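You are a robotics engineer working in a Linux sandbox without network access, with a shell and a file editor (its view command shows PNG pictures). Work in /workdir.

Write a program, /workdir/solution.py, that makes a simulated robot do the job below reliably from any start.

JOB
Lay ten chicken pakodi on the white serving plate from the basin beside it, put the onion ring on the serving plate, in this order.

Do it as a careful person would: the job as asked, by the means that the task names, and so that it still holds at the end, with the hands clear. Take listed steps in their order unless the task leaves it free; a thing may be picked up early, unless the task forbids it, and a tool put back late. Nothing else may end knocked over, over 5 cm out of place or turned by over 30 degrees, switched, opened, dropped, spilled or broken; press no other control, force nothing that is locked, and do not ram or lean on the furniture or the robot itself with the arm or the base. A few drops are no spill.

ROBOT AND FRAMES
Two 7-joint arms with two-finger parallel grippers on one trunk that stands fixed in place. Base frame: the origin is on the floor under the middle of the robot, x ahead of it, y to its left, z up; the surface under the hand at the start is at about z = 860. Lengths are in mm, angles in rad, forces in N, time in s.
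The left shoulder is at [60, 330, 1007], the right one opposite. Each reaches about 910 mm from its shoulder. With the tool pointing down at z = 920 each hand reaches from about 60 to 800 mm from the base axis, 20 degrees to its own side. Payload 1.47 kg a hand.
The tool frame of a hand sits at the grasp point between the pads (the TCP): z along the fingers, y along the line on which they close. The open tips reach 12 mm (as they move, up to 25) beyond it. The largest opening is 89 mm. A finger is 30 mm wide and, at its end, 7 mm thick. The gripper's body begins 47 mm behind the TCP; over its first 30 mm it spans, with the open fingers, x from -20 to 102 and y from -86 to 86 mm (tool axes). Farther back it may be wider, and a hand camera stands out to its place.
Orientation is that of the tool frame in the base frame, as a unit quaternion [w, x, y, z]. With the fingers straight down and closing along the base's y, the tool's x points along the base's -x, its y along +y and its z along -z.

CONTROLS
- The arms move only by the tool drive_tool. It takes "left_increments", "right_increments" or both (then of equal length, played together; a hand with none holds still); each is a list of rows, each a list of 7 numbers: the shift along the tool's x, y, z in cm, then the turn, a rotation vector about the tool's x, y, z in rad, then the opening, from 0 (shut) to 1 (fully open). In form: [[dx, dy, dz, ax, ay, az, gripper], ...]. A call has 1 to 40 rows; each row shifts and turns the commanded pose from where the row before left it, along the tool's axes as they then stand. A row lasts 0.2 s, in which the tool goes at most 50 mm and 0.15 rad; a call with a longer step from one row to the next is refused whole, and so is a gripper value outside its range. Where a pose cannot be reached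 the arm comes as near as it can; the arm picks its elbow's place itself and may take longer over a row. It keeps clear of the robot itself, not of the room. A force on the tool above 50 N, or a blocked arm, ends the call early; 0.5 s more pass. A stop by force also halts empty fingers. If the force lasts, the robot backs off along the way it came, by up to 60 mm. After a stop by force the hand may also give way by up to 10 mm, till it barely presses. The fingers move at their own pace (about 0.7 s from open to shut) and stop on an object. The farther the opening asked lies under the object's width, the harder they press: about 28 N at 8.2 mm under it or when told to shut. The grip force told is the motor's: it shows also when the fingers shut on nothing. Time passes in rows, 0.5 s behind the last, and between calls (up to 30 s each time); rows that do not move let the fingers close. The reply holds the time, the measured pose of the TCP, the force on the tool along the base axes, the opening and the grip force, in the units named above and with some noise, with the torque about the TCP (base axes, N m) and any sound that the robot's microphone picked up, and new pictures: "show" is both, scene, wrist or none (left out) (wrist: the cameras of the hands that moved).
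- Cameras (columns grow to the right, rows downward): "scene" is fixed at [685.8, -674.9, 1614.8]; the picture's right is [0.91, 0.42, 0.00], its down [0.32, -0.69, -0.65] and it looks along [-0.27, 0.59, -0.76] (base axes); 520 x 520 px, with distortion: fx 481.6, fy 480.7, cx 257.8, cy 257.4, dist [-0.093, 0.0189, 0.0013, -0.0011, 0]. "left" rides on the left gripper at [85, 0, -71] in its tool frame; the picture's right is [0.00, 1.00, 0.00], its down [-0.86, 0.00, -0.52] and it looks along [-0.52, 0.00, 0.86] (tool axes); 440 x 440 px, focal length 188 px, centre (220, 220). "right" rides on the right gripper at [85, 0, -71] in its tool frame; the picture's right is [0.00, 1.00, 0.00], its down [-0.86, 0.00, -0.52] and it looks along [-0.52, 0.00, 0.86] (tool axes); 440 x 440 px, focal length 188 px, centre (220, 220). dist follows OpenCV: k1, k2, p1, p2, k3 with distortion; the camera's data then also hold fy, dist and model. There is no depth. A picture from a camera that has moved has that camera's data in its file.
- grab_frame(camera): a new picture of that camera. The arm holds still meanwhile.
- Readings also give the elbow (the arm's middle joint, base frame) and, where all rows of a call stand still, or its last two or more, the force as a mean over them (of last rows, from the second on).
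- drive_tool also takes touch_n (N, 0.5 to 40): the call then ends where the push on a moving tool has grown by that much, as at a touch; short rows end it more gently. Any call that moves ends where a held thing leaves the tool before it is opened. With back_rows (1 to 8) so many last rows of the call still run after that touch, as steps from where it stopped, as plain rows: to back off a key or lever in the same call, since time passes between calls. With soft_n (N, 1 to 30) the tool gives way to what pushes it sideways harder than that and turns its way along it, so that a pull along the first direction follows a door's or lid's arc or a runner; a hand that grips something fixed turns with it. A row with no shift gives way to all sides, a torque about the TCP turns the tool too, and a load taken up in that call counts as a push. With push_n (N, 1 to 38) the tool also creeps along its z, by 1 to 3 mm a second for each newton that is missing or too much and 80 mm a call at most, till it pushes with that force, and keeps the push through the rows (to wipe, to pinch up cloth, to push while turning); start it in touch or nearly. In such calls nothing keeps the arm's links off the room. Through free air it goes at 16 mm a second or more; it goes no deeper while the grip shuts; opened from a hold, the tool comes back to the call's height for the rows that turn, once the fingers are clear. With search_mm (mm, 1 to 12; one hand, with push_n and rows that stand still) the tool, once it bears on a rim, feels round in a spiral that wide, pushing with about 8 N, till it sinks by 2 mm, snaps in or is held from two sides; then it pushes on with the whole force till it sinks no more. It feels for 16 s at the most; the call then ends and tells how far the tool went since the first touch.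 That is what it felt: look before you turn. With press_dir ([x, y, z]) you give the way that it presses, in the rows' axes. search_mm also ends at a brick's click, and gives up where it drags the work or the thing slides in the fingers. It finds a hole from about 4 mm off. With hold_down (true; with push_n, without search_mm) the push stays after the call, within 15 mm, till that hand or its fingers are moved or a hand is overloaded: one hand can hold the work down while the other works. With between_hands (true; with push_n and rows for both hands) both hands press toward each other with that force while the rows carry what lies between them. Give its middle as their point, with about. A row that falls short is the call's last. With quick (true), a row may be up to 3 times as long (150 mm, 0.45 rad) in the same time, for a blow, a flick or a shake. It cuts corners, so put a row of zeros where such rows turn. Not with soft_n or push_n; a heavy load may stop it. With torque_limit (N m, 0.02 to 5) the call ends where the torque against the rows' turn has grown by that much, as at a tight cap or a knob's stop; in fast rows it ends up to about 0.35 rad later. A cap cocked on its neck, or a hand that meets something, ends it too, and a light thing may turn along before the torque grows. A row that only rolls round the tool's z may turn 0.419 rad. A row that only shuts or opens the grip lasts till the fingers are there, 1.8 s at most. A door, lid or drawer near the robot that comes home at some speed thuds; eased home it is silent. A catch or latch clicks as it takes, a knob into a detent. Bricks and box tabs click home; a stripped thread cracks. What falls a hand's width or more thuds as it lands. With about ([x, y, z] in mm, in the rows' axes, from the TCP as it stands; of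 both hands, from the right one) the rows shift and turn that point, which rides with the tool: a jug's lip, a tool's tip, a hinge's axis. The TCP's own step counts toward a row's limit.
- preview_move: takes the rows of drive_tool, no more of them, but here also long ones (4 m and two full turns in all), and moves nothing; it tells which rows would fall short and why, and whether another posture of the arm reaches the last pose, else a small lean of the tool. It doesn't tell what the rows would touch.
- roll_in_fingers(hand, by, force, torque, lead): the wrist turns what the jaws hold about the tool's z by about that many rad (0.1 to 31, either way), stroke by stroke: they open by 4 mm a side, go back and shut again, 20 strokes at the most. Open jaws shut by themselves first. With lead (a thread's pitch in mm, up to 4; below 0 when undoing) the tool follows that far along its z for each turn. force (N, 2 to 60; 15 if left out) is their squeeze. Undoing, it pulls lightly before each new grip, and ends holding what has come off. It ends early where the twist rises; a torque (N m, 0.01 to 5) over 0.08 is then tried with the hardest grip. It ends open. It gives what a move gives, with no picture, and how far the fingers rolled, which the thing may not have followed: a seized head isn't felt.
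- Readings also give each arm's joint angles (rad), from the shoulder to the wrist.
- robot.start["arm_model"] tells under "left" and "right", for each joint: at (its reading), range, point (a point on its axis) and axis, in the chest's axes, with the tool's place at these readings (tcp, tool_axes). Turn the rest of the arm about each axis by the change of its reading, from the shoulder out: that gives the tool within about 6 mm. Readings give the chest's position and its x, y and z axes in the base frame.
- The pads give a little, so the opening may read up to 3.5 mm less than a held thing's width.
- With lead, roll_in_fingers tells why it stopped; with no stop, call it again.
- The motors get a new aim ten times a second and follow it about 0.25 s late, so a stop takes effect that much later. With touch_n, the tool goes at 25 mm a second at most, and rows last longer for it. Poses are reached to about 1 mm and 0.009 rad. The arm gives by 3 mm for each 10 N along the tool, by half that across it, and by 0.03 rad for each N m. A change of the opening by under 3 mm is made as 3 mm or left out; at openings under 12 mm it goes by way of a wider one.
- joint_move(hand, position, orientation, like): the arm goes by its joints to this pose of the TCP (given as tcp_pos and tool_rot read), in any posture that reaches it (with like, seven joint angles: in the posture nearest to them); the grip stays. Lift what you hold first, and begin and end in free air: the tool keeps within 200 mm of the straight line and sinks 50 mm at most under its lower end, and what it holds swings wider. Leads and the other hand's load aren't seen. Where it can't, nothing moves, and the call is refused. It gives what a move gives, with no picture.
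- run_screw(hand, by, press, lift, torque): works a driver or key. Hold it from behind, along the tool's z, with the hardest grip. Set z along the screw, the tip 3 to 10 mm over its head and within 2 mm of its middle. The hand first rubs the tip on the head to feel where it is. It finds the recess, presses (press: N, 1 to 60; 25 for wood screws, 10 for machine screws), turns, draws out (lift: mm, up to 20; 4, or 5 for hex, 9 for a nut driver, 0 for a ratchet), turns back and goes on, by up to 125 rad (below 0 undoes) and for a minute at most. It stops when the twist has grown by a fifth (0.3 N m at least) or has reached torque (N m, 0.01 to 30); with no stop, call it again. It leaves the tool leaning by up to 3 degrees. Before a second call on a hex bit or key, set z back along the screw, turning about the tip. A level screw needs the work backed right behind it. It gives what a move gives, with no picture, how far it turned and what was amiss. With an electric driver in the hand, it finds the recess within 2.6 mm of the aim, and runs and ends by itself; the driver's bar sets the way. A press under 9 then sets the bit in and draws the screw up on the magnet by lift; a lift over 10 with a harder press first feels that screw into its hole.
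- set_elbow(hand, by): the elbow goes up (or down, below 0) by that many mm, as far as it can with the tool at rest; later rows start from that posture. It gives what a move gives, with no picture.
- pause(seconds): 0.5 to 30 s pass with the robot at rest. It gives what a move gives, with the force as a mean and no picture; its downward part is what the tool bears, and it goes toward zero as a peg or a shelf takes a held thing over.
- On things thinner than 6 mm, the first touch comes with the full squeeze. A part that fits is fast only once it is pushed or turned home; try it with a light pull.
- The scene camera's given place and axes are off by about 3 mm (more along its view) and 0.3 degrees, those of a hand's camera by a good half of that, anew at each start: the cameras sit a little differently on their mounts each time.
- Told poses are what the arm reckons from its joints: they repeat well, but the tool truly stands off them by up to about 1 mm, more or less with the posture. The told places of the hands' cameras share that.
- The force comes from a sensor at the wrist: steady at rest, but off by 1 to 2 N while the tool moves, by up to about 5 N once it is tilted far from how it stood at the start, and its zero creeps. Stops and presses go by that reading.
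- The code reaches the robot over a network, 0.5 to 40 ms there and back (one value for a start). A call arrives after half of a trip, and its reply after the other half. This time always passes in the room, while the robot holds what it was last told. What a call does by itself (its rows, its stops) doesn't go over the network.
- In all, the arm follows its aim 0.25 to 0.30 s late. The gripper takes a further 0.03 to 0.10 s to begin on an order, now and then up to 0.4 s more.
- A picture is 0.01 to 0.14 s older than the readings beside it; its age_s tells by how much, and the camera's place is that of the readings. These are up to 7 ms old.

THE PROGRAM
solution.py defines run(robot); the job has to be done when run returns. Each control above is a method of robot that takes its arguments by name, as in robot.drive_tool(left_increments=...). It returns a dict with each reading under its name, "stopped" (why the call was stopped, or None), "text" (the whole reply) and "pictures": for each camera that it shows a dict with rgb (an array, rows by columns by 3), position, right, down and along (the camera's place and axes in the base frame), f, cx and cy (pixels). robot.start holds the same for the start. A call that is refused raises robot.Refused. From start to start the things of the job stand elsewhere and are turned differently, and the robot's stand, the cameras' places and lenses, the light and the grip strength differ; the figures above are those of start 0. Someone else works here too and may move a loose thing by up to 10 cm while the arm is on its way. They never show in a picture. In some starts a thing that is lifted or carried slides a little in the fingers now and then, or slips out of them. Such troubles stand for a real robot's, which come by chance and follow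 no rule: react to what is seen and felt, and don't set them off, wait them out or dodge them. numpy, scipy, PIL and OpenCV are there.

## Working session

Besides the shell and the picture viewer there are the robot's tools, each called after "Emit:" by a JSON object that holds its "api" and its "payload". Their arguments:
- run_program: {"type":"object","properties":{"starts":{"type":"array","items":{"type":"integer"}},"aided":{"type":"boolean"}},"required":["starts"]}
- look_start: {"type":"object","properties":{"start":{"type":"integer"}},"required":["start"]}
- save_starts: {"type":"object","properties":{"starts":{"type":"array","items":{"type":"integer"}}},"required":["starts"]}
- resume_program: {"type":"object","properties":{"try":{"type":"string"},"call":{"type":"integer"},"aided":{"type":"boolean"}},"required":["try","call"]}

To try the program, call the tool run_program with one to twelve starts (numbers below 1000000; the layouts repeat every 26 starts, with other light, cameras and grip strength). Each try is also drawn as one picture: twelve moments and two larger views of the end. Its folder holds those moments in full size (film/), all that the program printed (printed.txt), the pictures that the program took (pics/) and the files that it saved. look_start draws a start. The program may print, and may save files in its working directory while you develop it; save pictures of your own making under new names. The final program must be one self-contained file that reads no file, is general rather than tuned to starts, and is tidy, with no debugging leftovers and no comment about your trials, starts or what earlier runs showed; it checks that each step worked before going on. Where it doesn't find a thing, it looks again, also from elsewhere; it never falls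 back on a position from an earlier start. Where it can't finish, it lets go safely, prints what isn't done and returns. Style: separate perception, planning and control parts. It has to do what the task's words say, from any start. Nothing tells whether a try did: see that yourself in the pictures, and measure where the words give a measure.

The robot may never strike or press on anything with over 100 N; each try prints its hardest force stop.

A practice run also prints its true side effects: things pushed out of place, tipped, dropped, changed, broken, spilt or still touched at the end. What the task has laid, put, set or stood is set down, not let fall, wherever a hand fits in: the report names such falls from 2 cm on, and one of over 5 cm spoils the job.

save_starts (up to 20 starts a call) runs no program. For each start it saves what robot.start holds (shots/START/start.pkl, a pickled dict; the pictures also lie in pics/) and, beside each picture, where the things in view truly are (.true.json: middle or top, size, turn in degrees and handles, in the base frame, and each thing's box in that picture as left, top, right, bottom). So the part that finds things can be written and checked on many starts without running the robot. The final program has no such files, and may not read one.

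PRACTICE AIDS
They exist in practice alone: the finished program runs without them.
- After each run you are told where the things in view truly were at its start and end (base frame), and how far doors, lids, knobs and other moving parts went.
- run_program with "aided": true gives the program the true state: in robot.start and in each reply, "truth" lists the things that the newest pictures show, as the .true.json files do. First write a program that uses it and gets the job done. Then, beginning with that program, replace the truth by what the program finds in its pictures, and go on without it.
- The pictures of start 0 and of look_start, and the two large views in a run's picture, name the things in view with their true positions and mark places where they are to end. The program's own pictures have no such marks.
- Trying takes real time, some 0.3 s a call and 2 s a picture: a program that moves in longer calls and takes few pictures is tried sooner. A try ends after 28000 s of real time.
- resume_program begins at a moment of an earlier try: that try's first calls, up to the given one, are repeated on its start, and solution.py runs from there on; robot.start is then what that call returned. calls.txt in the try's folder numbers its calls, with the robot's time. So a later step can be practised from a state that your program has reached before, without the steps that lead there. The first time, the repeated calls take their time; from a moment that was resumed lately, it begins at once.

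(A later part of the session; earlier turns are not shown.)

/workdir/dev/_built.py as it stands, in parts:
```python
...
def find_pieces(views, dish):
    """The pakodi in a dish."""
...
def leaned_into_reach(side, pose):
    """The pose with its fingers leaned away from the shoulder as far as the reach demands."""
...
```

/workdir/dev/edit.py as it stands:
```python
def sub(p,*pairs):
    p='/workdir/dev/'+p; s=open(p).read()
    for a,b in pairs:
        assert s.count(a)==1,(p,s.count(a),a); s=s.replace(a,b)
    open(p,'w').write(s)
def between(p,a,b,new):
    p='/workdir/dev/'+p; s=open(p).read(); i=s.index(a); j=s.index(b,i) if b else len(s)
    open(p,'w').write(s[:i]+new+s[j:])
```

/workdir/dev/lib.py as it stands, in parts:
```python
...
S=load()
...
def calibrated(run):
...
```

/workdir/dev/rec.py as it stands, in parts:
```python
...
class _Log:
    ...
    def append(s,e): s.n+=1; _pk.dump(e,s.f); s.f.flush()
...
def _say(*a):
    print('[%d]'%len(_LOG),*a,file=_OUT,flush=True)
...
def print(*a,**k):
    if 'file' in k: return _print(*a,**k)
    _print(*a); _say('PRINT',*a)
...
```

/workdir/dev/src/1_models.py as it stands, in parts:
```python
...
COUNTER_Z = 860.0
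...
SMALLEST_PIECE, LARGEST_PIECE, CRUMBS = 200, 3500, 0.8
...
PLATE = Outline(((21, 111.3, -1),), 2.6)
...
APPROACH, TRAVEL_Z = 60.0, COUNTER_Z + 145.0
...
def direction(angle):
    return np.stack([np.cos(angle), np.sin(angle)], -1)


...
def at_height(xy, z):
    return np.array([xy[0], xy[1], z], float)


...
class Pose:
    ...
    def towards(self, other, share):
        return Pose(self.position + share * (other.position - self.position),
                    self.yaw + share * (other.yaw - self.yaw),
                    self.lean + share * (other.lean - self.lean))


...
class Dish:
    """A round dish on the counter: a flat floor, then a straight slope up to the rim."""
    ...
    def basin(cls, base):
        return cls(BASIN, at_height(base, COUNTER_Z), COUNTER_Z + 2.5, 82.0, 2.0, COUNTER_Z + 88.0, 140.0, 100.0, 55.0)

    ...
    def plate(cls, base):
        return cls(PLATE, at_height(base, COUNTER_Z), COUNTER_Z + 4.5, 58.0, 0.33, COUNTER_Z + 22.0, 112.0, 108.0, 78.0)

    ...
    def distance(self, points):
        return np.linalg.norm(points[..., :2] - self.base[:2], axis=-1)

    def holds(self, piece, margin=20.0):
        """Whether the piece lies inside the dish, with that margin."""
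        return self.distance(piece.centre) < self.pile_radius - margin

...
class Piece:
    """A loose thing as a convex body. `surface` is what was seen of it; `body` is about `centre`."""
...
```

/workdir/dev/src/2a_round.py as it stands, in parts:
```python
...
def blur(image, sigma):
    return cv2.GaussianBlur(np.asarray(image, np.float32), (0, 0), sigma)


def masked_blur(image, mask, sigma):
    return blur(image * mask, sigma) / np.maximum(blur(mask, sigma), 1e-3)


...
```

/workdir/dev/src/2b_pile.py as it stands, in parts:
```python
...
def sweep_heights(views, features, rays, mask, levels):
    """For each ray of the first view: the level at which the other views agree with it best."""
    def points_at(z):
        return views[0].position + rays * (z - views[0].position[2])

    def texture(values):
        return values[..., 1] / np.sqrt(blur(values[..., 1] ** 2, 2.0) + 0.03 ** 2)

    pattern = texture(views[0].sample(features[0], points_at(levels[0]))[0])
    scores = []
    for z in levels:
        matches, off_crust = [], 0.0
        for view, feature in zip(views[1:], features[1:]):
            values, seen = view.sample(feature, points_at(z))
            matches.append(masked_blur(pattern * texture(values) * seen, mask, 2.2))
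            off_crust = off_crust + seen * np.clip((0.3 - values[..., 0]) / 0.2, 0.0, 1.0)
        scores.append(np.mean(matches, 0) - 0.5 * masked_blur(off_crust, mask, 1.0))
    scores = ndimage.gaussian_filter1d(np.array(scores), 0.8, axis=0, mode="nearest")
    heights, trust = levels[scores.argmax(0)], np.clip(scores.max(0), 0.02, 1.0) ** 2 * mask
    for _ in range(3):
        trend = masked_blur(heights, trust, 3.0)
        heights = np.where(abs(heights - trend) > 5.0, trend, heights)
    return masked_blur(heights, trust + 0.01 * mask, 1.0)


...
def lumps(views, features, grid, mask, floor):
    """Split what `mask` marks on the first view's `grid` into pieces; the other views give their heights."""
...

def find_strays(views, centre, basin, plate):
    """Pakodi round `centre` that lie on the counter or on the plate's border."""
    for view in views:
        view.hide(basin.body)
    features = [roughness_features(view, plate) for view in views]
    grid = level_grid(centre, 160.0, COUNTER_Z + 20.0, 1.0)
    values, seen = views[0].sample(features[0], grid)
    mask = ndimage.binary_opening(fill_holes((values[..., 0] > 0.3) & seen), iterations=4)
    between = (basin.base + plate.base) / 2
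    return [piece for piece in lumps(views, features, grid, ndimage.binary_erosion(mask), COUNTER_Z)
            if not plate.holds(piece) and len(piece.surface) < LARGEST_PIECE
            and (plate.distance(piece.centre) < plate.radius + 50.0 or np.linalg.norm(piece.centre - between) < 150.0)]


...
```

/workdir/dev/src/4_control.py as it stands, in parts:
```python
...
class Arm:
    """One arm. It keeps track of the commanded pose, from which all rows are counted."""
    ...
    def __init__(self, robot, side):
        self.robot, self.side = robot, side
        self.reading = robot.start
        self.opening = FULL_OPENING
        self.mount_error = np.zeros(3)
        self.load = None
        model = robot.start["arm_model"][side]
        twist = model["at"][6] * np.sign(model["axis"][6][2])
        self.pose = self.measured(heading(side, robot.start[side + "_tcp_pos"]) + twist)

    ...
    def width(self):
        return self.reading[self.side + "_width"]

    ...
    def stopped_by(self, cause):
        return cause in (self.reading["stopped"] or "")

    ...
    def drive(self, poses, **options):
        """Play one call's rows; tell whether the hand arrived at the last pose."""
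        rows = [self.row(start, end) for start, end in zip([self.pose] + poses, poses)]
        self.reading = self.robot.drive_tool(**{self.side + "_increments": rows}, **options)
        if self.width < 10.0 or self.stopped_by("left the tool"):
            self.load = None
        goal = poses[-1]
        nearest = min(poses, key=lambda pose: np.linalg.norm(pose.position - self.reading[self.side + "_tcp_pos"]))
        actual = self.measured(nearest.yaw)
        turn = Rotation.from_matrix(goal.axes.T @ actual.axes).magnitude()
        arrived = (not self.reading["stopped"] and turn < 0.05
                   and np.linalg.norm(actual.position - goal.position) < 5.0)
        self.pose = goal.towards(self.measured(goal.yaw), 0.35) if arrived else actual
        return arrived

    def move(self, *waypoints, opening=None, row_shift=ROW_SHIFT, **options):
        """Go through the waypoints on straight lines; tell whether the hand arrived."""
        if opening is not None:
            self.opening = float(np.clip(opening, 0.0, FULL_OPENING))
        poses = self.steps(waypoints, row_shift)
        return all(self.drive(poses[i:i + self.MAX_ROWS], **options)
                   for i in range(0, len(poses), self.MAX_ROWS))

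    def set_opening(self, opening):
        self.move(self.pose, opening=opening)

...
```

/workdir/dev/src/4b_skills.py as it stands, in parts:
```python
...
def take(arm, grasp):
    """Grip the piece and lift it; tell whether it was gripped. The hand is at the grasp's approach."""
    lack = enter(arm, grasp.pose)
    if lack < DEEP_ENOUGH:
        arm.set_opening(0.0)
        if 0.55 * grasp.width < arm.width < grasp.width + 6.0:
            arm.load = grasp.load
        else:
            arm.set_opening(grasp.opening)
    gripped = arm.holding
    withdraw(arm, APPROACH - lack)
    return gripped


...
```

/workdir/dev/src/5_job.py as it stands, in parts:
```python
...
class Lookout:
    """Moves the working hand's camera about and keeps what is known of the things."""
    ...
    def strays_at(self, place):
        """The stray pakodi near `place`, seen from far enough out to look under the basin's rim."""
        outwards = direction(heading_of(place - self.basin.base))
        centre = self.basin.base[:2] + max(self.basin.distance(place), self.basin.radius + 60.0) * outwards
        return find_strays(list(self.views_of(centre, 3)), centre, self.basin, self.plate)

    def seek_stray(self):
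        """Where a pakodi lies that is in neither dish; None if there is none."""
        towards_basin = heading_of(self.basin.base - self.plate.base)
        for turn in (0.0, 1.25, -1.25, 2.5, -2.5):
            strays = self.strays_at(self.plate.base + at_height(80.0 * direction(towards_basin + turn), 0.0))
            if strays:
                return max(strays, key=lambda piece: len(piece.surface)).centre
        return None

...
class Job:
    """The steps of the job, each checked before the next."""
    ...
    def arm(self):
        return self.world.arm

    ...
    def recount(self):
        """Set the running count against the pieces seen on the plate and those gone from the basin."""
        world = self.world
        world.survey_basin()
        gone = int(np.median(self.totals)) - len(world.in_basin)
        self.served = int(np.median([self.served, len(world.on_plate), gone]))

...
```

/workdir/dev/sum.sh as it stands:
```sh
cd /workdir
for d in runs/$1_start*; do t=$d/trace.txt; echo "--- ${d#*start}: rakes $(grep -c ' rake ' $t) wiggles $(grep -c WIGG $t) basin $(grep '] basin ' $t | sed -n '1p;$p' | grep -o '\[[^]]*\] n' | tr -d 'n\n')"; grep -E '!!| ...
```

```bash
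cd /workdir; cp solution.py dev/good_016.py; sh dev/sum.sh 016
```

```text
--- 26: rakes 14 wiggles 3 basin [620.  -87.9] [619.2 -80.7] 
[17] == served 0 (+0) t=23
[487]     set_down True dz 8.3
--- 28: rakes 8 wiggles 6 basin [637.6  24.1] [640.3  31.1] 
[17] == served 0 (+0) t=25
[164]     set_down False dz 18.7
[221]     set_down True dz 7.8
[225]   HAS MOVED (array([624.95609752, 305.14844813, 860.        ]), np.float64(1.0))
--- 30: rakes 12 wiggles 7 basin [551.4 -83.6] [554.5 -86.6] 
[17] == served 0 (+0) t=26
[459]     set_down False dz 21.9
[469]     set_down False dz 26.1
[484]     set_down True dz 18.1
--- 32: rakes 11 wiggles 3 basin [622.5 119.2] [621.1 132.9] 
[17] == served 0 (+0) t=25
[244]   HAS MOVED (array([671.07316816, 396.33425986, 860.        ]), np.float64(0.9473684210526315))
[286]     set_down True dz 9.7
[365]   DISH AT [620.64642216 132.38598113 860.        ]
--- 33: rakes 12 wiggles 3 basin [581.7 -30.3] [583.2 -27.6] 
[17] == served 0 (+0) t=25
[124]   NOT STILL THERE
[404]     take False w 43.9
[481]   HAS MOVED (array([583.46741106, -31.03339289, 860.        ]), np.float64(0.5315068493150685))
--- 34: rakes 9 wiggles 2 basin [636.9  26.3] [636.8  29.7] 
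[17] == served 0 (+0) t=24
[231]     set_down True dz 8.7
--- 35: rakes 9 wiggles 4 basin [549.8  76.3] [551.1  80.4] 
[17] == served 0 (+0) t=23
[123]     set_down True dz 12.6
[345]     set_down False dz 18.3
[394]   HAS MOVED (array([620.03108659, 354.00650878, 860.        ]), np.float64(0.8780487804878049))
--- 37: rakes 15 wiggles 9 basin [654.  -19.3] [655.2 -18.3] 
[17] == served 0 (+0) t=23
[77]     !! FELL SHORT left by [ 1. -0.  6.]: clock: 116.4
[78]     !! stopped in row 4 (left hand): the held thing left the tool; the commanded p [636.4, -20.2, 936.3]
[84] == served 0 (+0) t=124
[250]     !! FELL SHORT left by [1. 0. 7.]: clock: 344.1
[251]     !! FELL SHORT left by [-1. -1. -6.]: clock: 345.7
[260]     set_down True dz 10.4
[563]     set_down True dz 12.5
--- 38: rakes 11 wiggles 2 basin [656.7 118.6] [655.8 118.9] 
[13]   DISH AT [643.42705945 412.24031517 860.        ]
[17] == served 0 (+0) t=24
--- 39: rakes 11 wiggles 1 basin [649.1  80.2] [649.3  81.7] 
[17] == served 0 (+0) t=24
```

```bash
cd /workdir && cat > dev/t34.py <<'E'
import sys,re; sys.path.insert(0,'/workdir/dev')
from lib import *
import tracemalloc,time
run=sys.argv[1]
V,log,b,m,s=calibrated(run)
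for l in open(f'/workdir/runs/{run}/trace.txt'):
    g=re.match(r'\[(\d+)\] (basin|PLATE) \[ *([-\d.]+) +([-\d.]+) *\] n=(\d+)',l)
    if not g: continue
    c=int(g[1]); D=(S.Dish.basin if g[2]=='basin' else S.Dish.plate)([float(g[3]),float(g[4])])
    G=[v for v in V if v.call<c][-(4 if g[2]=='basin' else 3):]
    tracemalloc.start(); ps=S.find_pieces(G,D); [p.cover for p in ps]; pk=tracemalloc.get_traced_memory()[1]/1e6; tracemalloc.stop()
    if pk>70: print(c,g[2],'%.0f'%pk,[(len(p.surface),len(p.body),round(abs(p.body).max())) for p in ps if len(p.body)>250 or abs(p.body).max()>45])
E
python dev/t34.py 016_start38; grep -h -B3 -A1 'FELL SHORT left by \[ *[-01]*\. *[-0]*\. *[5-7]' runs/016_start37/trace.txt | cut -c1-110; grep -h -B2 'take False' runs/016_start33/trace.txt | cut -c1-110; grep -h -B1 'served 10' runs/01[56]*/trace.txt | grep -o 'n=[0-9]*' | sort | uniq -c
```

```text
167 basin 183 [(1430, 114, 95), (1968, 94, 160)]
208 basin 855 [(1210, 93, 83), (1986, 107, 322)]
290 basin 255 [(1184, 98, 185)]
346 basin 776 [(1200, 76, 354)]
[70]   grasp [638. -20. 874.] score 6.0 open 35 lean [ 0. -0.] w 34 at [ 0. -0. -5.]
[75]     WIGGLED
[76]     enter lack 2.2
[77]     !! FELL SHORT left by [ 1. -0.  6.]: clock: 116.4
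left_tcp_pos: [638.6, -20.3, 901.3]
--
[245] basin [654.3 -17.8] n=9 area 12330
[245]   grasp [695. -31. 883.] score 7.8 open 60 lean [ 0.13 -0.22] w 45 at [ -4.   2. -10.]
[249]     enter lack 0.2
[250]     !! FELL SHORT left by [1. 0. 7.]: clock: 344.1
left_tcp_pos: [696.9, -31.5, 903.8]
[397]   rake none
[401]     enter lack 0.3
[404]     take False w 43.9
      8 n=10
      3 n=11
      4 n=9
```

```bash
cd /workdir && python - <<'E'
import re,glob,collections
B=collections.defaultdict(collections.Counter); P=collections.defaultdict(collections.Counter); ch=[]
for f in sorted(glob.glob('runs/01[456]_*/trace.txt')):
    served=0; tot=[]; L=open(f).read().split('\n'); prev=0
    for i,l in enumerate(L):
        m=re.search(r'== served (\d+)',l)
        if m and served<10:
            served=int(m[1]); g=re.search(r'n=(\d+) area (\d+)',L[i-1]); P[served][int(g[1])-served]+=1; ch.append(int(g[2])-prev); prev=int(g[2])
        m=re.search(r'\] basin .* n=(\d+)',l)
        if m: B[served][int(m[1])+served-12]+=1; tot.append(int(m[1])+served-12)
    if any(tot): print(f[5:16],tot)
for k in range(11): print(k,dict(B[k]),dict(P[k]))
print(sorted(ch)[14:30])
E
```

```text
014_start19 [0, 0, -2, -2, 0, -1, 0, -1, 0, 0, 0, 0, 0, 0, 0, 1, 1, 0, 0, 0, 0, 0, 0, 0, 0]
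015_start1/ [0, 0, 0, 0, 0, 0, 0, 0, 0, 0, 0, 0, 0, 0, 0, -1]
015_start5/ [0, 0, 0, 0, 0, 0, 0, -1, -1, -1, -1, -2, -1, -1, -1, -1, 0, 0, 0, 0, 0, 0]
016_start28 [0, 0, 0, -1, 0, 0, 0, 0, 0, 0, -1, -1, -1, -1, -1, -1, 0, 0, 0]
016_start30 [0, 0, 0, 0, 0, 0, 0, 0, 0, 0, 0, 0, 1, 0, 0, 0, 0, 0, 1, 0, 0, 1, 0]
016_start33 [0, 0, 0, 0, 0, 0, 0, 0, 0, 0, 0, 1, 0, 1, 0, 0, 0, 0, 0, 1, 0, 0, 0, 0]
016_start35 [0, 0, 0, 0, 0, 0, 0, 0, 1, 0, 0, 0, 0, 0, 0, 0, 0, 0, 0, 0]
016_start37 [0, 0, 0, 0, 0, 0, 0, 0, 0, 0, 0, 0, 0, 0, 0, 0, 0, 0, 0, 0, 0, 0, 0, 1, 0, 0, 0]
016_start38 [0, 0, 0, 0, 0, 0, 0, 0, 0, 1, 0, 0, 0, 1, 0, 0, 0, 0, 1, 0, 0, 0]
0 {0: 48, -2: 2} {0: 18}
1 {-1: 1, 0: 26} {0: 17}
2 {-1: 2, 0: 30} {0: 17}
3 {0: 44, -1: 2} {0: 17}
4 {0: 28, -1: 2, 1: 3} {0: 16, -1: 1}
5 {0: 29, -2: 1, -1: 3, 1: 2} {0: 15, -1: 1, 1: 1}
6 {1: 3, 0: 34, -1: 4} {0: 15, 1: 3}
7 {0: 29, -1: 2, 1: 1} {0: 15, 3: 1}
8 {0: 33, -1: 2, 1: 3} {0: 13, -1: 2, 1: 1}
9 {0: 26, 1: 1} {0: 13, -1: 2, 1: 1}
10 {0: 16} {1: 4, -1: 4, 0: 8}
[0, 0, 0, 0, 508, 520, 529, 550, 550, 552, 555, 558, 560, 563, 564, 569]
```

```bash
cd /workdir && python - <<'E'
import sys; sys.path.insert(0,'/workdir/dev')
from edit import *
sub('src/2a_round.py',("np.maximum(blur(mask, sigma), 1e-3)","np.maximum(blur(mask, sigma), 1e-6)"))
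sub('src/2b_pile.py',("    return masked_blur(heights, trust + 0.01 * mask, 1.0)","    return np.clip(masked_blur(heights, trust + 0.01 * mask, 1.0), levels[0], levels[-1])"),
 ('''def find_strays(views, centre, basin, plate):
    """Pakodi round `centre` that lie on the counter or on the plate's border."""''','''def find_strays(views, centre, basin, plate, lost_at):
    """Pakodi round `centre` that lie on the plate's border, or on the counter near the plate or near `lost_at`."""'''),
 ('''    between = (basin.base + plate.base) / 2
    return [piece for piece in lumps(views, features, grid, ndimage.binary_erosion(mask), COUNTER_Z)
            if not plate.holds(piece) and len(piece.surface) < LARGEST_PIECE
            and (plate.distance(piece.centre) < plate.radius + 50.0 or np.linalg.norm(piece.centre - between) < 150.0)]
''','''    zones = ((plate.base, plate.radius + 50.0), ((basin.base + plate.base) / 2, 150.0), (lost_at, 100.0))
    return [piece for piece in lumps(views, features, grid, ndimage.binary_erosion(mask), COUNTER_Z)
            if not plate.holds(piece) and len(piece.surface) < LARGEST_PIECE
            and any(np.linalg.norm((piece.centre - middle)[:2]) < radius for middle, radius in zones)]
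'''))
sub('src/4_control.py',("        self.load = None\n        model","        self.load = self.last_carried_at = None\n        model"),
 ('''        if self.width < 10.0 or self.stopped_by("left the tool"):''','''        if self.holding:
            self.last_carried_at = np.array(self.reading[self.side + "_tcp_pos"])
        if self.width < 10.0 or self.stopped_by("left the tool"):'''),
 ('''        self.move(self.pose, opening=opening)''','''        """Move the fingers; tell whether the hand stayed in place."""
        return self.move(self.pose, opening=opening)'''))
sub('src/4b_skills.py',('''        arm.set_opening(0.0)
        if 0.55 * grasp.width < arm.width < grasp.width + 6.0:''','''        if arm.set_opening(0.0) and 0.55 * grasp.width < arm.width < grasp.width + 6.0:'''),
 ('''    """Grip the piece and lift it; tell whether it was gripped. The hand is at the grasp's approach."""''',
  '''    """Grip the piece and lift it; tell whether it was gripped. The hand is at the grasp's approach.

    A grip that pushes the hand away has the piece too far out, and is given up like one of the wrong width.
    """'''))
sub('src/5_job.py',("centre, self.basin, self.plate)\n\n    def seek_stray","centre, self.basin, self.plate, self.arm.last_carried_at)\n\n    def seek_stray"),
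 ('''        for turn in (0.0, 1.25, -1.25, 2.5, -2.5):
            strays = self.strays_at(self.plate.base + at_height(80.0 * direction(towards_basin + turn), 0.0))
''','''        places = [self.plate.base[:2] + 80.0 * direction(towards_basin + turn) for turn in (0, 1.25, -1.25, 2.5, -2.5)]
        if self.basin.distance(self.arm.last_carried_at) > self.basin.pile_radius:
            places.insert(0, self.arm.last_carried_at)
        for place in places:
            strays = self.strays_at(at_height(place, COUNTER_Z))
'''),("np.median(self.totals))","np.median(self.totals[:7]))"))
E
cat > dev/inject.py <<'E'


# ---- development only: fault injection ----
import os as _os, re as _re
_START=int(_re.search(r'start(\d+)',_os.getcwd()).group(1)) if 'start' in _os.getcwd() else 0
_rng=np.random.default_rng(_START)
_PLAN={41:{3:1.0,8:0.9},40:{2:0.52,6:0.62},43:{'r1':0.55,'r2':1.0},44:{'r1':0.15,'r2':0.75},46:{2:0.55,5:0.58,9:0.5}}
_N={'p':0,'r':0,'drop':None,'blind':0}
def _shifted(ps,d): return [Piece(p.surface+d,p.centre+d,p.body) for p in ps]
_lay=Job.lay
def _lay2(s,on_plate,cost,tilt):
    kind='r' if tilt>20 else 'p'; _N[kind]+=1; key=_N['p'] if kind=='p' else 'r%d'%_N['r']
    _N['drop']=_PLAN.get(_START,{}).get(key)
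    if _START>=47 and _rng.random()<(0.5 if key=='r1' else 0.2): _N['drop']=_rng.uniform(0.2,1.0)
    if _START==45 and key in (2,4):
        d=np.array([-70.,60,0] if key==2 else [-80.,30,0]); w=s.world
        w.plate=replace(w.plate,base=w.plate.base+d); w.on_plate=_shifted(w.on_plate,d); _N['blind']=key==4
        _say('INJECT plate belief',d)
        if key==4: s.ring=s.ring+np.array([-60.,70,0])
    return _lay(s,on_plate,cost,tilt)
Job.lay=_lay2
_hm=has_moved
def has_moved(v,d):
    if _N['blind']: _N['blind']=0; return False
    return _hm(v,d)
_sb=Lookout.survey_basin
def _sb2(s):
    _sb(s); _N['b']=_N.get('b',0)+1
    if _START==45 and _N['b'] in (3,12):
        d=np.array([-50.,40,0] if _N['b']==3 else [-15.,-90,0]); s.basin=replace(s.basin,base=s.basin.base+d); s.in_basin=_shifted(s.in_basin,d); _say('INJECT basin belief',d)
Lookout.survey_basin=_sb2
_travel=Arm.travel
def _travel2(s,goal,opening=None):
    f=_N['drop']
    if f is None or not s.holding: return _travel(s,goal,opening)
    _N['drop']=None
    a,b=[leaned_into_reach(s.side,replace(p,position=at_height(p.position,TRAVEL_Z))) for p in (s.pose,goal)]
    s.move(a,a.towards(b,f)); s.set_opening(s.width+14); s.set_opening(0.0)
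    _say('INJECT drop',round(f,2),s.pose.position.round(),s.holding)
    return False
Arm.travel=_travel2
E
sed -i 's/^cd .*cat dev\/src\/\*.py $1 dev\/rec.py/cd \/workdir; cat dev\/src\/*.py dev\/rec.py $1/' dev/build.sh; cat dev/build.sh; sed -i "s/|PRINT|/|PRINT|INJECT|/" dev/sum.sh; python dev/t34.py 016_start38; sh dev/build.sh dev/inject.py; python dev/t23.py 2>&1 | tail -3 | cut -c1-200; grep -rl cwd runs/003*/printed.txt 2>/dev/null | head -1
```

```text
cd /workdir; cat dev/src/*.py dev/rec.py $1 > solution.py; python -c "import ast;ast.parse(open('solution.py').read())"
  File "/workdir/dev/t23.py", line 10, in <module>
    ps=S.find_strays(vs,S.at_height(B.base[:2]+215*S.direction(h),860),B,P)
TypeError: find_strays() missing 1 required positional argument: 'lost_at'
```

```bash
cd /workdir && cp solution.py dev/inj_build.py && printf 'import os\ndef run(robot):\n    print(os.getcwd())\n' > solution.py
```

```text
(no output)
```

Emit:
{"api": "run_program", "payload": {"starts": [41], "aided": true}}

```text
start 41: the program ran to its end; ended at 0 s after 0 calls; force stops 0; side effects: none; picture: runs/017_start41/film.png
truly, at the start (base frame, mm): serving plate middle [620.0, 250.0, 871.0], turned -90.0 degrees; chicken pakodi middle [705.0, -58.0, 877.0], turned 41.0 degrees; chicken pakodi middle [651.0, 25.0, 875.0], turned -159.0 degrees; chicken pakodi middle [597.0, -45.0, 875.0], turned -52.0 degrees; chicken pakodi middle [681.0, -2.0, 876.0], turned 154.0 degrees; chicken pakodi middle [601.0, 21.0, 876.0], turned -119.0 degrees; chicken pakodi middle [650.0, -57.0, 873.0], turned -11.0 degrees; chicken pakodi middle [639.0, 52.0, 885.0], turned -158.0 degrees; chicken pakodi middle [607.0, -80.0, 879.0], turned -1.0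 degrees; chicken pakodi middle [684.0, -36.0, 883.0], turned 53.0 degrees; chicken pakodi middle [624.0, -39.0, 875.0], turned 59.0 degrees; chicken pakodi middle [675.0, -91.0, 880.0], turned 19.0 degrees; chicken pakodi middle [705.0, 22.0, 883.0], turned 133.0 degrees; onion ring middle [481.0, -345.0, 887.0], turned -113.0 degrees; onion slice middle [570.0, -271.0, 882.0], turned -157.0 degrees; pakodi basin middle [650.0, -20.0, 904.0], turned -90.0 degrees
truly, at the end (base frame, mm): serving plate middle [620.0, 250.0, 871.0], turned -90.0 degrees; chicken pakodi middle [705.0, -58.0, 877.0], turned 41.0 degrees; chicken pakodi middle [651.0, 25.0, 875.0], turned -159.0 degrees; chicken pakodi middle [597.0, -45.0, 875.0], turned -52.0 degrees; chicken pakodi middle [681.0, -2.0, 876.0], turned 154.0 degrees; chicken pakodi middle [601.0, 21.0, 876.0], turned -119.0 degrees; chicken pakodi middle [650.0, -57.0, 873.0], turned -11.0 degrees; chicken pakodi middle [639.0, 52.0, 885.0], turned -158.0 degrees; chicken pakodi middle [607.0, -80.0, 879.0], turned -1.0 degrees; chicken pakodi middle [684.0, -36.0, 883.0], turned 53.0 degrees; chicken pakodi middle [624.0, -39.0, 875.0], turned 59.0 degrees; chicken pakodi middle [675.0, -91.0, 880.0], turned 19.0 degrees; chicken pakodi middle [705.0, 22.0, 883.0], turned 133.0 degrees; onion ring middle [481.0, -345.0, 887.0], turned -113.0 degrees; onion slice middle [570.0, -271.0, 882.0], turned -157.0 degrees; pakodi basin middle [650.0, -20.0, 904.0], turned -90.0 degrees
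/workdir/runs/017_start41
```

```bash
cd /workdir && cp dev/inj_build.py solution.py && cat runs/017*/printed.txt
```

```text
/workdir/runs/017_start41
```

Emit:
{"api": "run_program", "payload": {"starts": [40,41,43,44,45,46,47,49], "aided": true}}

```text
start 40: the program ran to its end; ended at 848 s after 563 calls; force stops 0; side effects: none; picture: runs/018_start40/film.png
truly, at the start (base frame, mm): serving plate middle [620.0, 350.0, 871.0], turned -90.0 degrees; chicken pakodi middle [705.0, 42.0, 877.0], turned 41.0 degrees; chicken pakodi middle [651.0, 125.0, 875.0], turned -159.0 degrees; chicken pakodi middle [597.0, 55.0, 875.0], turned -52.0 degrees; chicken pakodi middle [682.0, 98.0, 876.0], turned 154.0 degrees; chicken pakodi middle [601.0, 121.0, 876.0], turned -119.0 degrees; chicken pakodi middle [651.0, 43.0, 873.0], turned -11.0 degrees; chicken pakodi middle [639.0, 152.0, 885.0], turned -158.0 degrees; chicken pakodi middle [607.0, 20.0, 879.0], turned -1.0 degrees; chicken pakodi middle [684.0, 64.0, 883.0], turned 53.0 degrees; chicken pakodi middle [624.0, 61.0, 875.0], turned 59.0 degrees; chicken pakodi middle [675.0, 9.0, 880.0], turned 19.0 degrees; chicken pakodi middle [705.0, 122.0, 883.0], turned 133.0 degrees; onion ring middle [456.0, -272.0, 887.0], turned -106.0 degrees; onion slice middle [536.0, -188.0, 882.0], turned -150.0 degrees; onion slice middle [549.0, -226.0, 882.0], turned -110.0 degrees
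truly, at the end (base frame, mm): serving plate middle [622.0, 350.0, 871.0], turned -91.0 degrees; chicken pakodi middle [638.0, 306.0, 878.0], turned -33.0 degrees; chicken pakodi middle [630.0, 389.0, 876.0], turned 154.0 degrees; chicken pakodi middle [631.0, 338.0, 877.0], turned -45.0 degrees; chicken pakodi middle [587.0, 298.0, 881.0], turned 65.0 degrees; chicken pakodi middle [675.0, 305.0, 882.0], turned 90.0 degrees; chicken pakodi middle [686.0, 353.0, 876.0], turned 65.0 degrees; chicken pakodi middle [631.0, 421.0, 887.0], turned -129.0 degrees; chicken pakodi middle [607.0, 20.0, 879.0], turned -2.0 degrees; chicken pakodi middle [672.0, 385.0, 881.0], turned 81.0 degrees; chicken pakodi middle [656.0, 345.0, 876.0], turned 95.0 degrees; chicken pakodi middle [666.0, 9.0, 877.0], turned 20.0 degrees; chicken pakodi middle [578.0, 400.0, 886.0], turned -178.0 degrees; onion ring middle [578.0, 350.0, 872.0], turned -97.0 degrees; lemon middle [557.0, -441.0, 908.0]; small chopping board middle [529.0, -309.0, 870.0], turned -108.0 degrees
truly, parts that move: middle table drawer slides from 0 (shut) to 330 (open) mm: 0 at the start, 0 to 0 on the way, 0 at the end; left table drawer slides from 0 (shut) to 330 (open) mm: 0 at the start, 0 to 0 on the way, 0 at the end
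real time 1849, ['191764']

start 41: the program ran to its end; ended at 790 s after 539 calls; force stops 0; side effects: none; picture: runs/018_start41/film.png
truly, at the start (base frame, mm): serving plate middle [620.0, 250.0, 871.0], turned -90.0 degrees; chicken pakodi middle [705.0, -58.0, 877.0], turned 41.0 degrees; chicken pakodi middle [651.0, 25.0, 875.0], turned -159.0 degrees; chicken pakodi middle [597.0, -45.0, 875.0], turned -52.0 degrees; chicken pakodi middle [681.0, -2.0, 876.0], turned 154.0 degrees; chicken pakodi middle [601.0, 21.0, 876.0], turned -119.0 degrees; chicken pakodi middle [650.0, -57.0, 873.0], turned -11.0 degrees; chicken pakodi middle [639.0, 52.0, 885.0], turned -158.0 degrees; chicken pakodi middle [607.0, -80.0, 879.0], turned -1.0 degrees; chicken pakodi middle [684.0, -36.0, 883.0], turned 53.0 degrees; chicken pakodi middle [624.0, -39.0, 875.0], turned 59.0 degrees; chicken pakodi middle [675.0, -91.0, 880.0], turned 19.0 degrees; chicken pakodi middle [705.0, 22.0, 883.0], turned 133.0 degrees; onion ring middle [481.0, -345.0, 887.0], turned -113.0 degrees; onion slice middle [570.0, -271.0, 882.0], turned -157.0 degrees; pakodi basin middle [650.0, -20.0, 904.0], turned -90.0 degrees
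truly, at the end (base frame, mm): serving plate middle [618.0, 249.0, 871.0], turned -91.0 degrees; chicken pakodi middle [603.0, 275.0, 878.0], turned 176.0 degrees; chicken pakodi middle [592.0, 315.0, 880.0], turned 127.0 degrees; chicken pakodi middle [680.0, 292.0, 882.0], turned 11.0 degrees; chicken pakodi middle [621.0, 185.0, 879.0], turned -131.0 degrees; chicken pakodi middle [681.0, 229.0, 881.0], turned 154.0 degrees; chicken pakodi middle [654.0, 258.0, 874.0], turned -154.0 degrees; chicken pakodi middle [656.0, 201.0, 884.0], turned 108.0 degrees; chicken pakodi middle [564.0, 270.0, 882.0], turned 80.0 degrees; chicken pakodi middle [628.0, 305.0, 881.0], turned 110.0 degrees; chicken pakodi middle [651.0, 296.0, 876.0], turned 102.0 degrees; chicken pakodi middle [676.0, -85.0, 877.0], turned 22.0 degrees; chicken pakodi middle [702.0, 24.0, 882.0], turned 130.0 degrees; onion ring middle [579.0, 227.0, 872.0], turned 7.0 degrees; onion slice middle [558.0, -355.0, 882.0], turned -25.0 degrees; small chopping board middle [549.0, -390.0, 870.0], turned -115.0 degrees
truly, parts that move: left table drawer slides from 0 (shut) to 330 (open) mm: 0 at the start, 0 to 0 on the way, 0 at the end; middle table drawer slides from 0 (shut) to 330 (open) mm: 0 at the start, 0 to 0 on the way, 0 at the end
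real time 1701, ['191224']

start 43: the program ran to its end; ended at 727 s after 511 calls; force stops 0; side effects: onion ring was dropped, not set down; onion ring was let fall 11 cm into its place; picture: runs/018_start43/film.png
truly, at the start (base frame, mm): serving plate middle [661.0, 293.0, 871.0], turned -87.0 degrees; chicken pakodi middle [657.0, -32.0, 877.0], turned 39.0 degrees; chicken pakodi middle [606.0, 53.0, 875.0], turned -161.0 degrees; chicken pakodi middle [550.0, -15.0, 875.0], turned -54.0 degrees; chicken pakodi middle [636.0, 25.0, 876.0], turned 151.0 degrees; chicken pakodi middle [556.0, 51.0, 876.0], turned -121.0 degrees; chicken pakodi middle [603.0, -28.0, 873.0], turned -13.0 degrees; chicken pakodi middle [595.0, 81.0, 885.0], turned -160.0 degrees; chicken pakodi middle [558.0, -49.0, 879.0], turned -3.0 degrees; chicken pakodi middle [637.0, -9.0, 883.0], turned 51.0 degrees; chicken pakodi middle [577.0, -9.0, 875.0], turned 57.0 degrees; chicken pakodi middle [626.0, -63.0, 880.0], turned 17.0 degrees; chicken pakodi middle [660.0, 49.0, 883.0], turned 131.0 degrees; onion ring middle [519.0, -336.0, 887.0], turned -85.0 degrees; onion slice middle [563.0, -228.0, 882.0], turned -128.0 degrees; pakodi basin middle [603.0, 8.0, 904.0], turned -92.0 degrees
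truly, at the end (base frame, mm): serving plate middle [663.0, 293.0, 871.0], turned -86.0 degrees; chicken pakodi middle [626.0, 341.0, 880.0], turned 123.0 degrees; chicken pakodi middle [704.0, 343.0, 878.0], turned 133.0 degrees; chicken pakodi middle [735.0, 276.0, 882.0], turned -44.0 degrees; chicken pakodi middle [679.0, 280.0, 877.0], turned 137.0 degrees; chicken pakodi middle [713.0, 242.0, 881.0], turned 80.0 degrees; chicken pakodi middle [625.0, 236.0, 878.0], turned 33.0 degrees; chicken pakodi middle [660.0, 347.0, 883.0], turned -118.0 degrees; chicken pakodi middle [728.0, 305.0, 881.0], turned -39.0 degrees; chicken pakodi middle [670.0, 227.0, 882.0], turned 3.0 degrees; chicken pakodi middle [705.0, 286.0, 876.0], turned 104.0 degrees; chicken pakodi middle [627.0, -59.0, 879.0], turned 18.0 degrees; chicken pakodi middle [656.0, 55.0, 882.0], turned 136.0 degrees; onion ring middle [628.0, 286.0, 872.0], turned 91.0 degrees; onion slice middle [592.0, -308.0, 882.0], turned 4.0 degrees; onion slice middle [563.0, -228.0, 882.0], turned -128.0 degrees
truly, parts that move: middle table drawer slides from 0 (shut) to 330 (open) mm: 0 at the start, 0 to 0 on the way, 0 at the end
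real time 1548, ['190400']

start 44: the program ran to its end; ended at 802 s after 541 calls; force stops 0; side effects: none; picture: runs/018_start44/film.png
truly, at the start (base frame, mm): serving plate middle [620.0, 300.0, 871.0], turned -90.0 degrees; chicken pakodi middle [626.0, -8.0, 877.0], turned 41.0 degrees; chicken pakodi middle [572.0, 75.0, 875.0], turned -159.0 degrees; chicken pakodi middle [518.0, 5.0, 875.0], turned -52.0 degrees; chicken pakodi middle [602.0, 48.0, 876.0], turned 154.0 degrees; chicken pakodi middle [522.0, 71.0, 876.0], turned -119.0 degrees; chicken pakodi middle [571.0, -6.0, 873.0], turned -11.0 degrees; chicken pakodi middle [560.0, 102.0, 885.0], turned -158.0 degrees; chicken pakodi middle [528.0, -29.0, 879.0], turned -1.0 degrees; chicken pakodi middle [605.0, 14.0, 883.0], turned 53.0 degrees; chicken pakodi middle [545.0, 12.0, 875.0], turned 59.0 degrees; chicken pakodi middle [596.0, -40.0, 880.0], turned 19.0 degrees; chicken pakodi middle [625.0, 72.0, 883.0], turned 133.0 degrees; onion ring middle [479.0, -340.0, 887.0], turned -103.0 degrees; pakodi basin middle [571.0, 30.0, 904.0], turned -90.0 degrees; onion slice middle [554.0, -251.0, 882.0], turned -146.0 degrees
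truly, at the end (base frame, mm): serving plate middle [627.0, 305.0, 871.0], turned -92.0 degrees; chicken pakodi middle [664.0, 253.0, 881.0], turned 175.0 degrees; chicken pakodi middle [627.0, 265.0, 876.0], turned -133.0 degrees; chicken pakodi middle [687.0, 272.0, 880.0], turned -54.0 degrees; chicken pakodi middle [606.0, 364.0, 879.0], turned -80.0 degrees; chicken pakodi middle [663.0, 364.0, 881.0], turned 175.0 degrees; chicken pakodi middle [671.0, 334.0, 875.0], turned 5.0 degrees; chicken pakodi middle [558.0, 104.0, 882.0], turned -160.0 degrees; chicken pakodi middle [698.0, 305.0, 883.0], turned -59.0 degrees; chicken pakodi middle [634.0, 315.0, 879.0], turned 155.0 degrees; chicken pakodi middle [669.0, 301.0, 876.0], turned 81.0 degrees; chicken pakodi middle [588.0, -37.0, 877.0], turned 17.0 degrees; chicken pakodi middle [585.0, 247.0, 889.0], turned 167.0 degrees; onion ring middle [583.0, 306.0, 872.0], turned -108.0 degrees; onion slice middle [557.0, -336.0, 882.0], turned -14.0 degrees; small chopping board middle [554.0, -372.0, 870.0], turned -105.0 degrees
truly, parts that move: middle table drawer slides from 0 (shut) to 330 (open) mm: 0 at the start, 0 to 0 on the way, 0 at the end
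real time 1725, ['186496']

start 45: the program ran to its end; ended at 675 s after 456 calls; force stops 0; side effects: none; picture: runs/018_start45/film.png
truly, at the start (base frame, mm): serving plate middle [619.0, 392.0, 871.0], turned -92.0 degrees; chicken pakodi middle [655.0, 74.0, 877.0], turned 45.0 degrees; chicken pakodi middle [595.0, 152.0, 875.0], turned -154.0 degrees; chicken pakodi middle [546.0, 78.0, 875.0], turned -47.0 degrees; chicken pakodi middle [627.0, 128.0, 876.0], turned 158.0 degrees; chicken pakodi middle [545.0, 145.0, 876.0], turned -115.0 degrees; chicken pakodi middle [600.0, 71.0, 873.0], turned -6.0 degrees; chicken pakodi middle [581.0, 178.0, 885.0], turned -154.0 degrees; chicken pakodi middle [558.0, 45.0, 879.0], turned 3.0 degrees; chicken pakodi middle [632.0, 94.0, 883.0], turned 58.0 degrees; chicken pakodi middle [573.0, 87.0, 875.0], turned 63.0 degrees; chicken pakodi middle [627.0, 39.0, 880.0], turned 23.0 degrees; chicken pakodi middle [648.0, 154.0, 883.0], turned 137.0 degrees; onion ring middle [487.0, -233.0, 887.0], turned -90.0 degrees; onion slice middle [540.0, -130.0, 882.0], turned -134.0 degrees; onion slice middle [563.0, -163.0, 882.0], turned -94.0 degrees
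truly, at the end (base frame, mm): serving plate middle [616.0, 394.0, 871.0], turned -91.0 degrees; chicken pakodi middle [643.0, 94.0, 877.0], turned 58.0 degrees; chicken pakodi middle [673.0, 365.0, 879.0], turned 128.0 degrees; chicken pakodi middle [681.0, 393.0, 879.0], turned -14.0 degrees; chicken pakodi middle [654.0, 452.0, 881.0], turned -176.0 degrees; chicken pakodi middle [603.0, 383.0, 877.0], turned 124.0 degrees; chicken pakodi middle [616.0, 431.0, 873.0], turned 93.0 degrees; chicken pakodi middle [577.0, 432.0, 883.0], turned 151.0 degrees; chicken pakodi middle [671.0, 418.0, 879.0], turned -25.0 degrees; chicken pakodi middle [637.0, 353.0, 878.0], turned -96.0 degrees; chicken pakodi middle [646.0, 401.0, 876.0], turned 114.0 degrees; chicken pakodi middle [613.0, 60.0, 877.0], turned 33.0 degrees; chicken pakodi middle [596.0, 333.0, 886.0], turned -171.0 degrees; onion ring middle [560.0, 383.0, 876.0], turned -7.0 degrees; small chopping board middle [567.0, -248.0, 870.0], turned -92.0 degrees; lemon middle [630.0, -368.0, 908.0]
truly, parts that move: middle table drawer slides from 0 (shut) to 330 (open) mm: 0 at the start, 0 to 0 on the way, 0 at the end; left table drawer slides from 0 (shut) to 330 (open) mm: 0 at the start, 0 to 0 on the way, 0 at the end
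real time 1842, ['186660']

start 46: the program ran to its end; ended at 1038 s after 715 calls; force stops 0; side effects: none; picture: runs/018_start46/film.png
truly, at the start (base frame, mm): serving plate middle [689.0, 406.0, 871.0], turned -85.0 degrees; chicken pakodi middle [742.0, 82.0, 877.0], turned 44.0 degrees; chicken pakodi middle [685.0, 162.0, 875.0], turned -156.0 degrees; chicken pakodi middle [634.0, 90.0, 875.0], turned -49.0 degrees; chicken pakodi middle [716.0, 137.0, 876.0], turned 156.0 degrees; chicken pakodi middle [635.0, 156.0, 876.0], turned -116.0 degrees; chicken pakodi middle [688.0, 81.0, 873.0], turned -8.0 degrees; chicken pakodi middle [672.0, 189.0, 885.0], turned -156.0 degrees; chicken pakodi middle [645.0, 56.0, 879.0], turned 1.0 degrees; chicken pakodi middle [720.0, 103.0, 883.0], turned 56.0 degrees; chicken pakodi middle [661.0, 97.0, 875.0], turned 62.0 degrees; chicken pakodi middle [714.0, 48.0, 880.0], turned 22.0 degrees; chicken pakodi middle [738.0, 162.0, 883.0], turned 135.0 degrees; onion ring middle [539.0, -242.0, 887.0], turned -101.0 degrees; onion slice middle [611.0, -151.0, 882.0], turned -145.0 degrees; onion slice middle [627.0, -188.0, 882.0], turned -105.0 degrees
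truly, at the end (base frame, mm): serving plate middle [682.0, 416.0, 871.0], turned -85.0 degrees; chicken pakodi middle [697.0, 430.0, 878.0], turned -63.0 degrees; chicken pakodi middle [656.0, 346.0, 881.0], turned -55.0 degrees; chicken pakodi middle [715.0, 229.0, 872.0], turned 98.0 degrees; chicken pakodi middle [693.0, 366.0, 877.0], turned 142.0 degrees; chicken pakodi middle [743.0, 451.0, 882.0], turned -86.0 degrees; chicken pakodi middle [750.0, 398.0, 878.0], turned -68.0 degrees; chicken pakodi middle [623.0, 456.0, 886.0], turned -149.0 degrees; chicken pakodi middle [724.0, 376.0, 879.0], turned -119.0 degrees; chicken pakodi middle [706.0, 473.0, 883.0], turned -69.0 degrees; chicken pakodi middle [723.0, 416.0, 876.0], turned 115.0 degrees; chicken pakodi middle [708.0, 53.0, 877.0], turned 25.0 degrees; chicken pakodi middle [669.0, 473.0, 885.0], turned 98.0 degrees; onion ring middle [643.0, 417.0, 872.0], turned 51.0 degrees; lemon middle [654.0, -401.0, 908.0]; small chopping board middle [615.0, -272.0, 870.0], turned -103.0 degrees
truly, parts that move: middle table drawer slides from 0 (shut) to 330 (open) mm: 0 at the start, 0 to 0 on the way, 0 at the end
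real time 2244, ['191648']

start 47: the program ran to its end; ended at 690 s after 458 calls; force stops 0; side effects: none; picture: runs/018_start47/film.png
truly, at the start (base frame, mm): serving plate middle [620.0, 400.0, 871.0], turned -90.0 degrees; chicken pakodi middle [696.0, 84.0, 877.0], turned 43.0 degrees; chicken pakodi middle [640.0, 165.0, 875.0], turned -157.0 degrees; chicken pakodi middle [588.0, 93.0, 875.0], turned -50.0 degrees; chicken pakodi middle [671.0, 139.0, 876.0], turned 155.0 degrees; chicken pakodi middle [590.0, 159.0, 876.0], turned -117.0 degrees; chicken pakodi middle [641.0, 84.0, 873.0], turned -9.0 degrees; chicken pakodi middle [627.0, 192.0, 885.0], turned -157.0 degrees; chicken pakodi middle [599.0, 59.0, 879.0], turned 0.0 degrees; chicken pakodi middle [674.0, 105.0, 883.0], turned 55.0 degrees; chicken pakodi middle [615.0, 101.0, 875.0], turned 61.0 degrees; chicken pakodi middle [667.0, 50.0, 880.0], turned 21.0 degrees; chicken pakodi middle [693.0, 164.0, 883.0], turned 134.0 degrees; onion ring middle [499.0, -231.0, 887.0], turned -95.0 degrees; onion slice middle [561.0, -133.0, 882.0], turned -139.0 degrees; onion slice middle [581.0, -168.0, 882.0], turned -99.0 degrees
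truly, at the end (base frame, mm): serving plate middle [622.0, 401.0, 871.0], turned -91.0 degrees; chicken pakodi middle [612.0, 354.0, 878.0], turned 24.0 degrees; chicken pakodi middle [644.0, 337.0, 880.0], turned -166.0 degrees; chicken pakodi middle [691.0, 378.0, 882.0], turned -59.0 degrees; chicken pakodi middle [634.0, 478.0, 884.0], turned -155.0 degrees; chicken pakodi middle [647.0, 439.0, 878.0], turned -148.0 degrees; chicken pakodi middle [682.0, 439.0, 878.0], turned 111.0 degrees; chicken pakodi middle [634.0, 183.0, 881.0], turned -164.0 degrees; chicken pakodi middle [658.0, 371.0, 878.0], turned -146.0 degrees; chicken pakodi middle [616.0, 402.0, 879.0], turned 152.0 degrees; chicken pakodi middle [672.0, 406.0, 876.0], turned 98.0 degrees; chicken pakodi middle [666.0, 43.0, 877.0], turned 20.0 degrees; chicken pakodi middle [594.0, 443.0, 881.0], turned -125.0 degrees; onion ring middle [571.0, 392.0, 875.0], turned 6.0 degrees; lemon middle [630.0, -378.0, 908.0]; small chopping board middle [578.0, -253.0, 870.0], turned -97.0 degrees
truly, parts that move: middle table drawer slides from 0 (shut) to 330 (open) mm: 0 at the start, 0 to 0 on the way, 0 at the end
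real time 1497, ['186540']

start 49: the program ran to its end; ended at 761 s after 519 calls; force stops 0; side effects: none; picture: runs/018_start49/film.png
truly, at the start (base frame, mm): serving plate middle [620.0, 300.0, 871.0], turned -90.0 degrees; chicken pakodi middle [668.0, -24.0, 877.0], turned 42.0 degrees; chicken pakodi middle [612.0, 58.0, 875.0], turned -158.0 degrees; chicken pakodi middle [560.0, -13.0, 875.0], turned -51.0 degrees; chicken pakodi middle [643.0, 32.0, 876.0], turned 155.0 degrees; chicken pakodi middle [562.0, 53.0, 876.0], turned -118.0 degrees; chicken pakodi middle [613.0, -23.0, 873.0], turned -9.0 degrees; chicken pakodi middle [600.0, 85.0, 885.0], turned -157.0 degrees; chicken pakodi middle [570.0, -47.0, 879.0], turned 0.0 degrees; chicken pakodi middle [646.0, -2.0, 883.0], turned 54.0 degrees; chicken pakodi middle [587.0, -6.0, 875.0], turned 60.0 degrees; chicken pakodi middle [638.0, -57.0, 880.0], turned 20.0 degrees; chicken pakodi middle [666.0, 57.0, 883.0], turned 134.0 degrees; onion ring middle [508.0, -315.0, 887.0], turned -110.0 degrees; onion slice middle [593.0, -237.0, 882.0], turned -154.0 degrees; pakodi basin middle [612.0, 13.0, 904.0], turned -89.0 degrees
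truly, at the end (base frame, mm): serving plate middle [618.0, 299.0, 871.0], turned -91.0 degrees; chicken pakodi middle [673.0, -29.0, 877.0], turned 45.0 degrees; chicken pakodi middle [624.0, 299.0, 876.0], turned -131.0 degrees; chicken pakodi middle [684.0, 291.0, 879.0], turned -9.0 degrees; chicken pakodi middle [616.0, 356.0, 877.0], turned 120.0 degrees; chicken pakodi middle [681.0, 335.0, 883.0], turned -86.0 degrees; chicken pakodi middle [617.0, 260.0, 877.0], turned -4.0 degrees; chicken pakodi middle [634.0, 236.0, 888.0], turned -113.0 degrees; chicken pakodi middle [662.0, 265.0, 879.0], turned 100.0 degrees; chicken pakodi middle [647.0, 360.0, 882.0], turned 102.0 degrees; chicken pakodi middle [656.0, 303.0, 876.0], turned 74.0 degrees; chicken pakodi middle [638.0, -56.0, 877.0], turned 23.0 degrees; chicken pakodi middle [589.0, 241.0, 886.0], turned 150.0 degrees; onion ring middle [581.0, 307.0, 872.0], turned 170.0 degrees; small chopping board middle [578.0, -357.0, 870.0], turned -112.0 degrees; onion slice middle [585.0, -322.0, 882.0], turned -22.0 degrees
truly, parts that move: middle table drawer slides from 0 (shut) to 330 (open) mm: 0 at the start, 0 to 0 on the way, 0 at the end; left table drawer slides from 0 (shut) to 330 (open) mm: 0 at the start, 0 to 0 on the way, 0 at the end
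real time 1644, ['186292']
```

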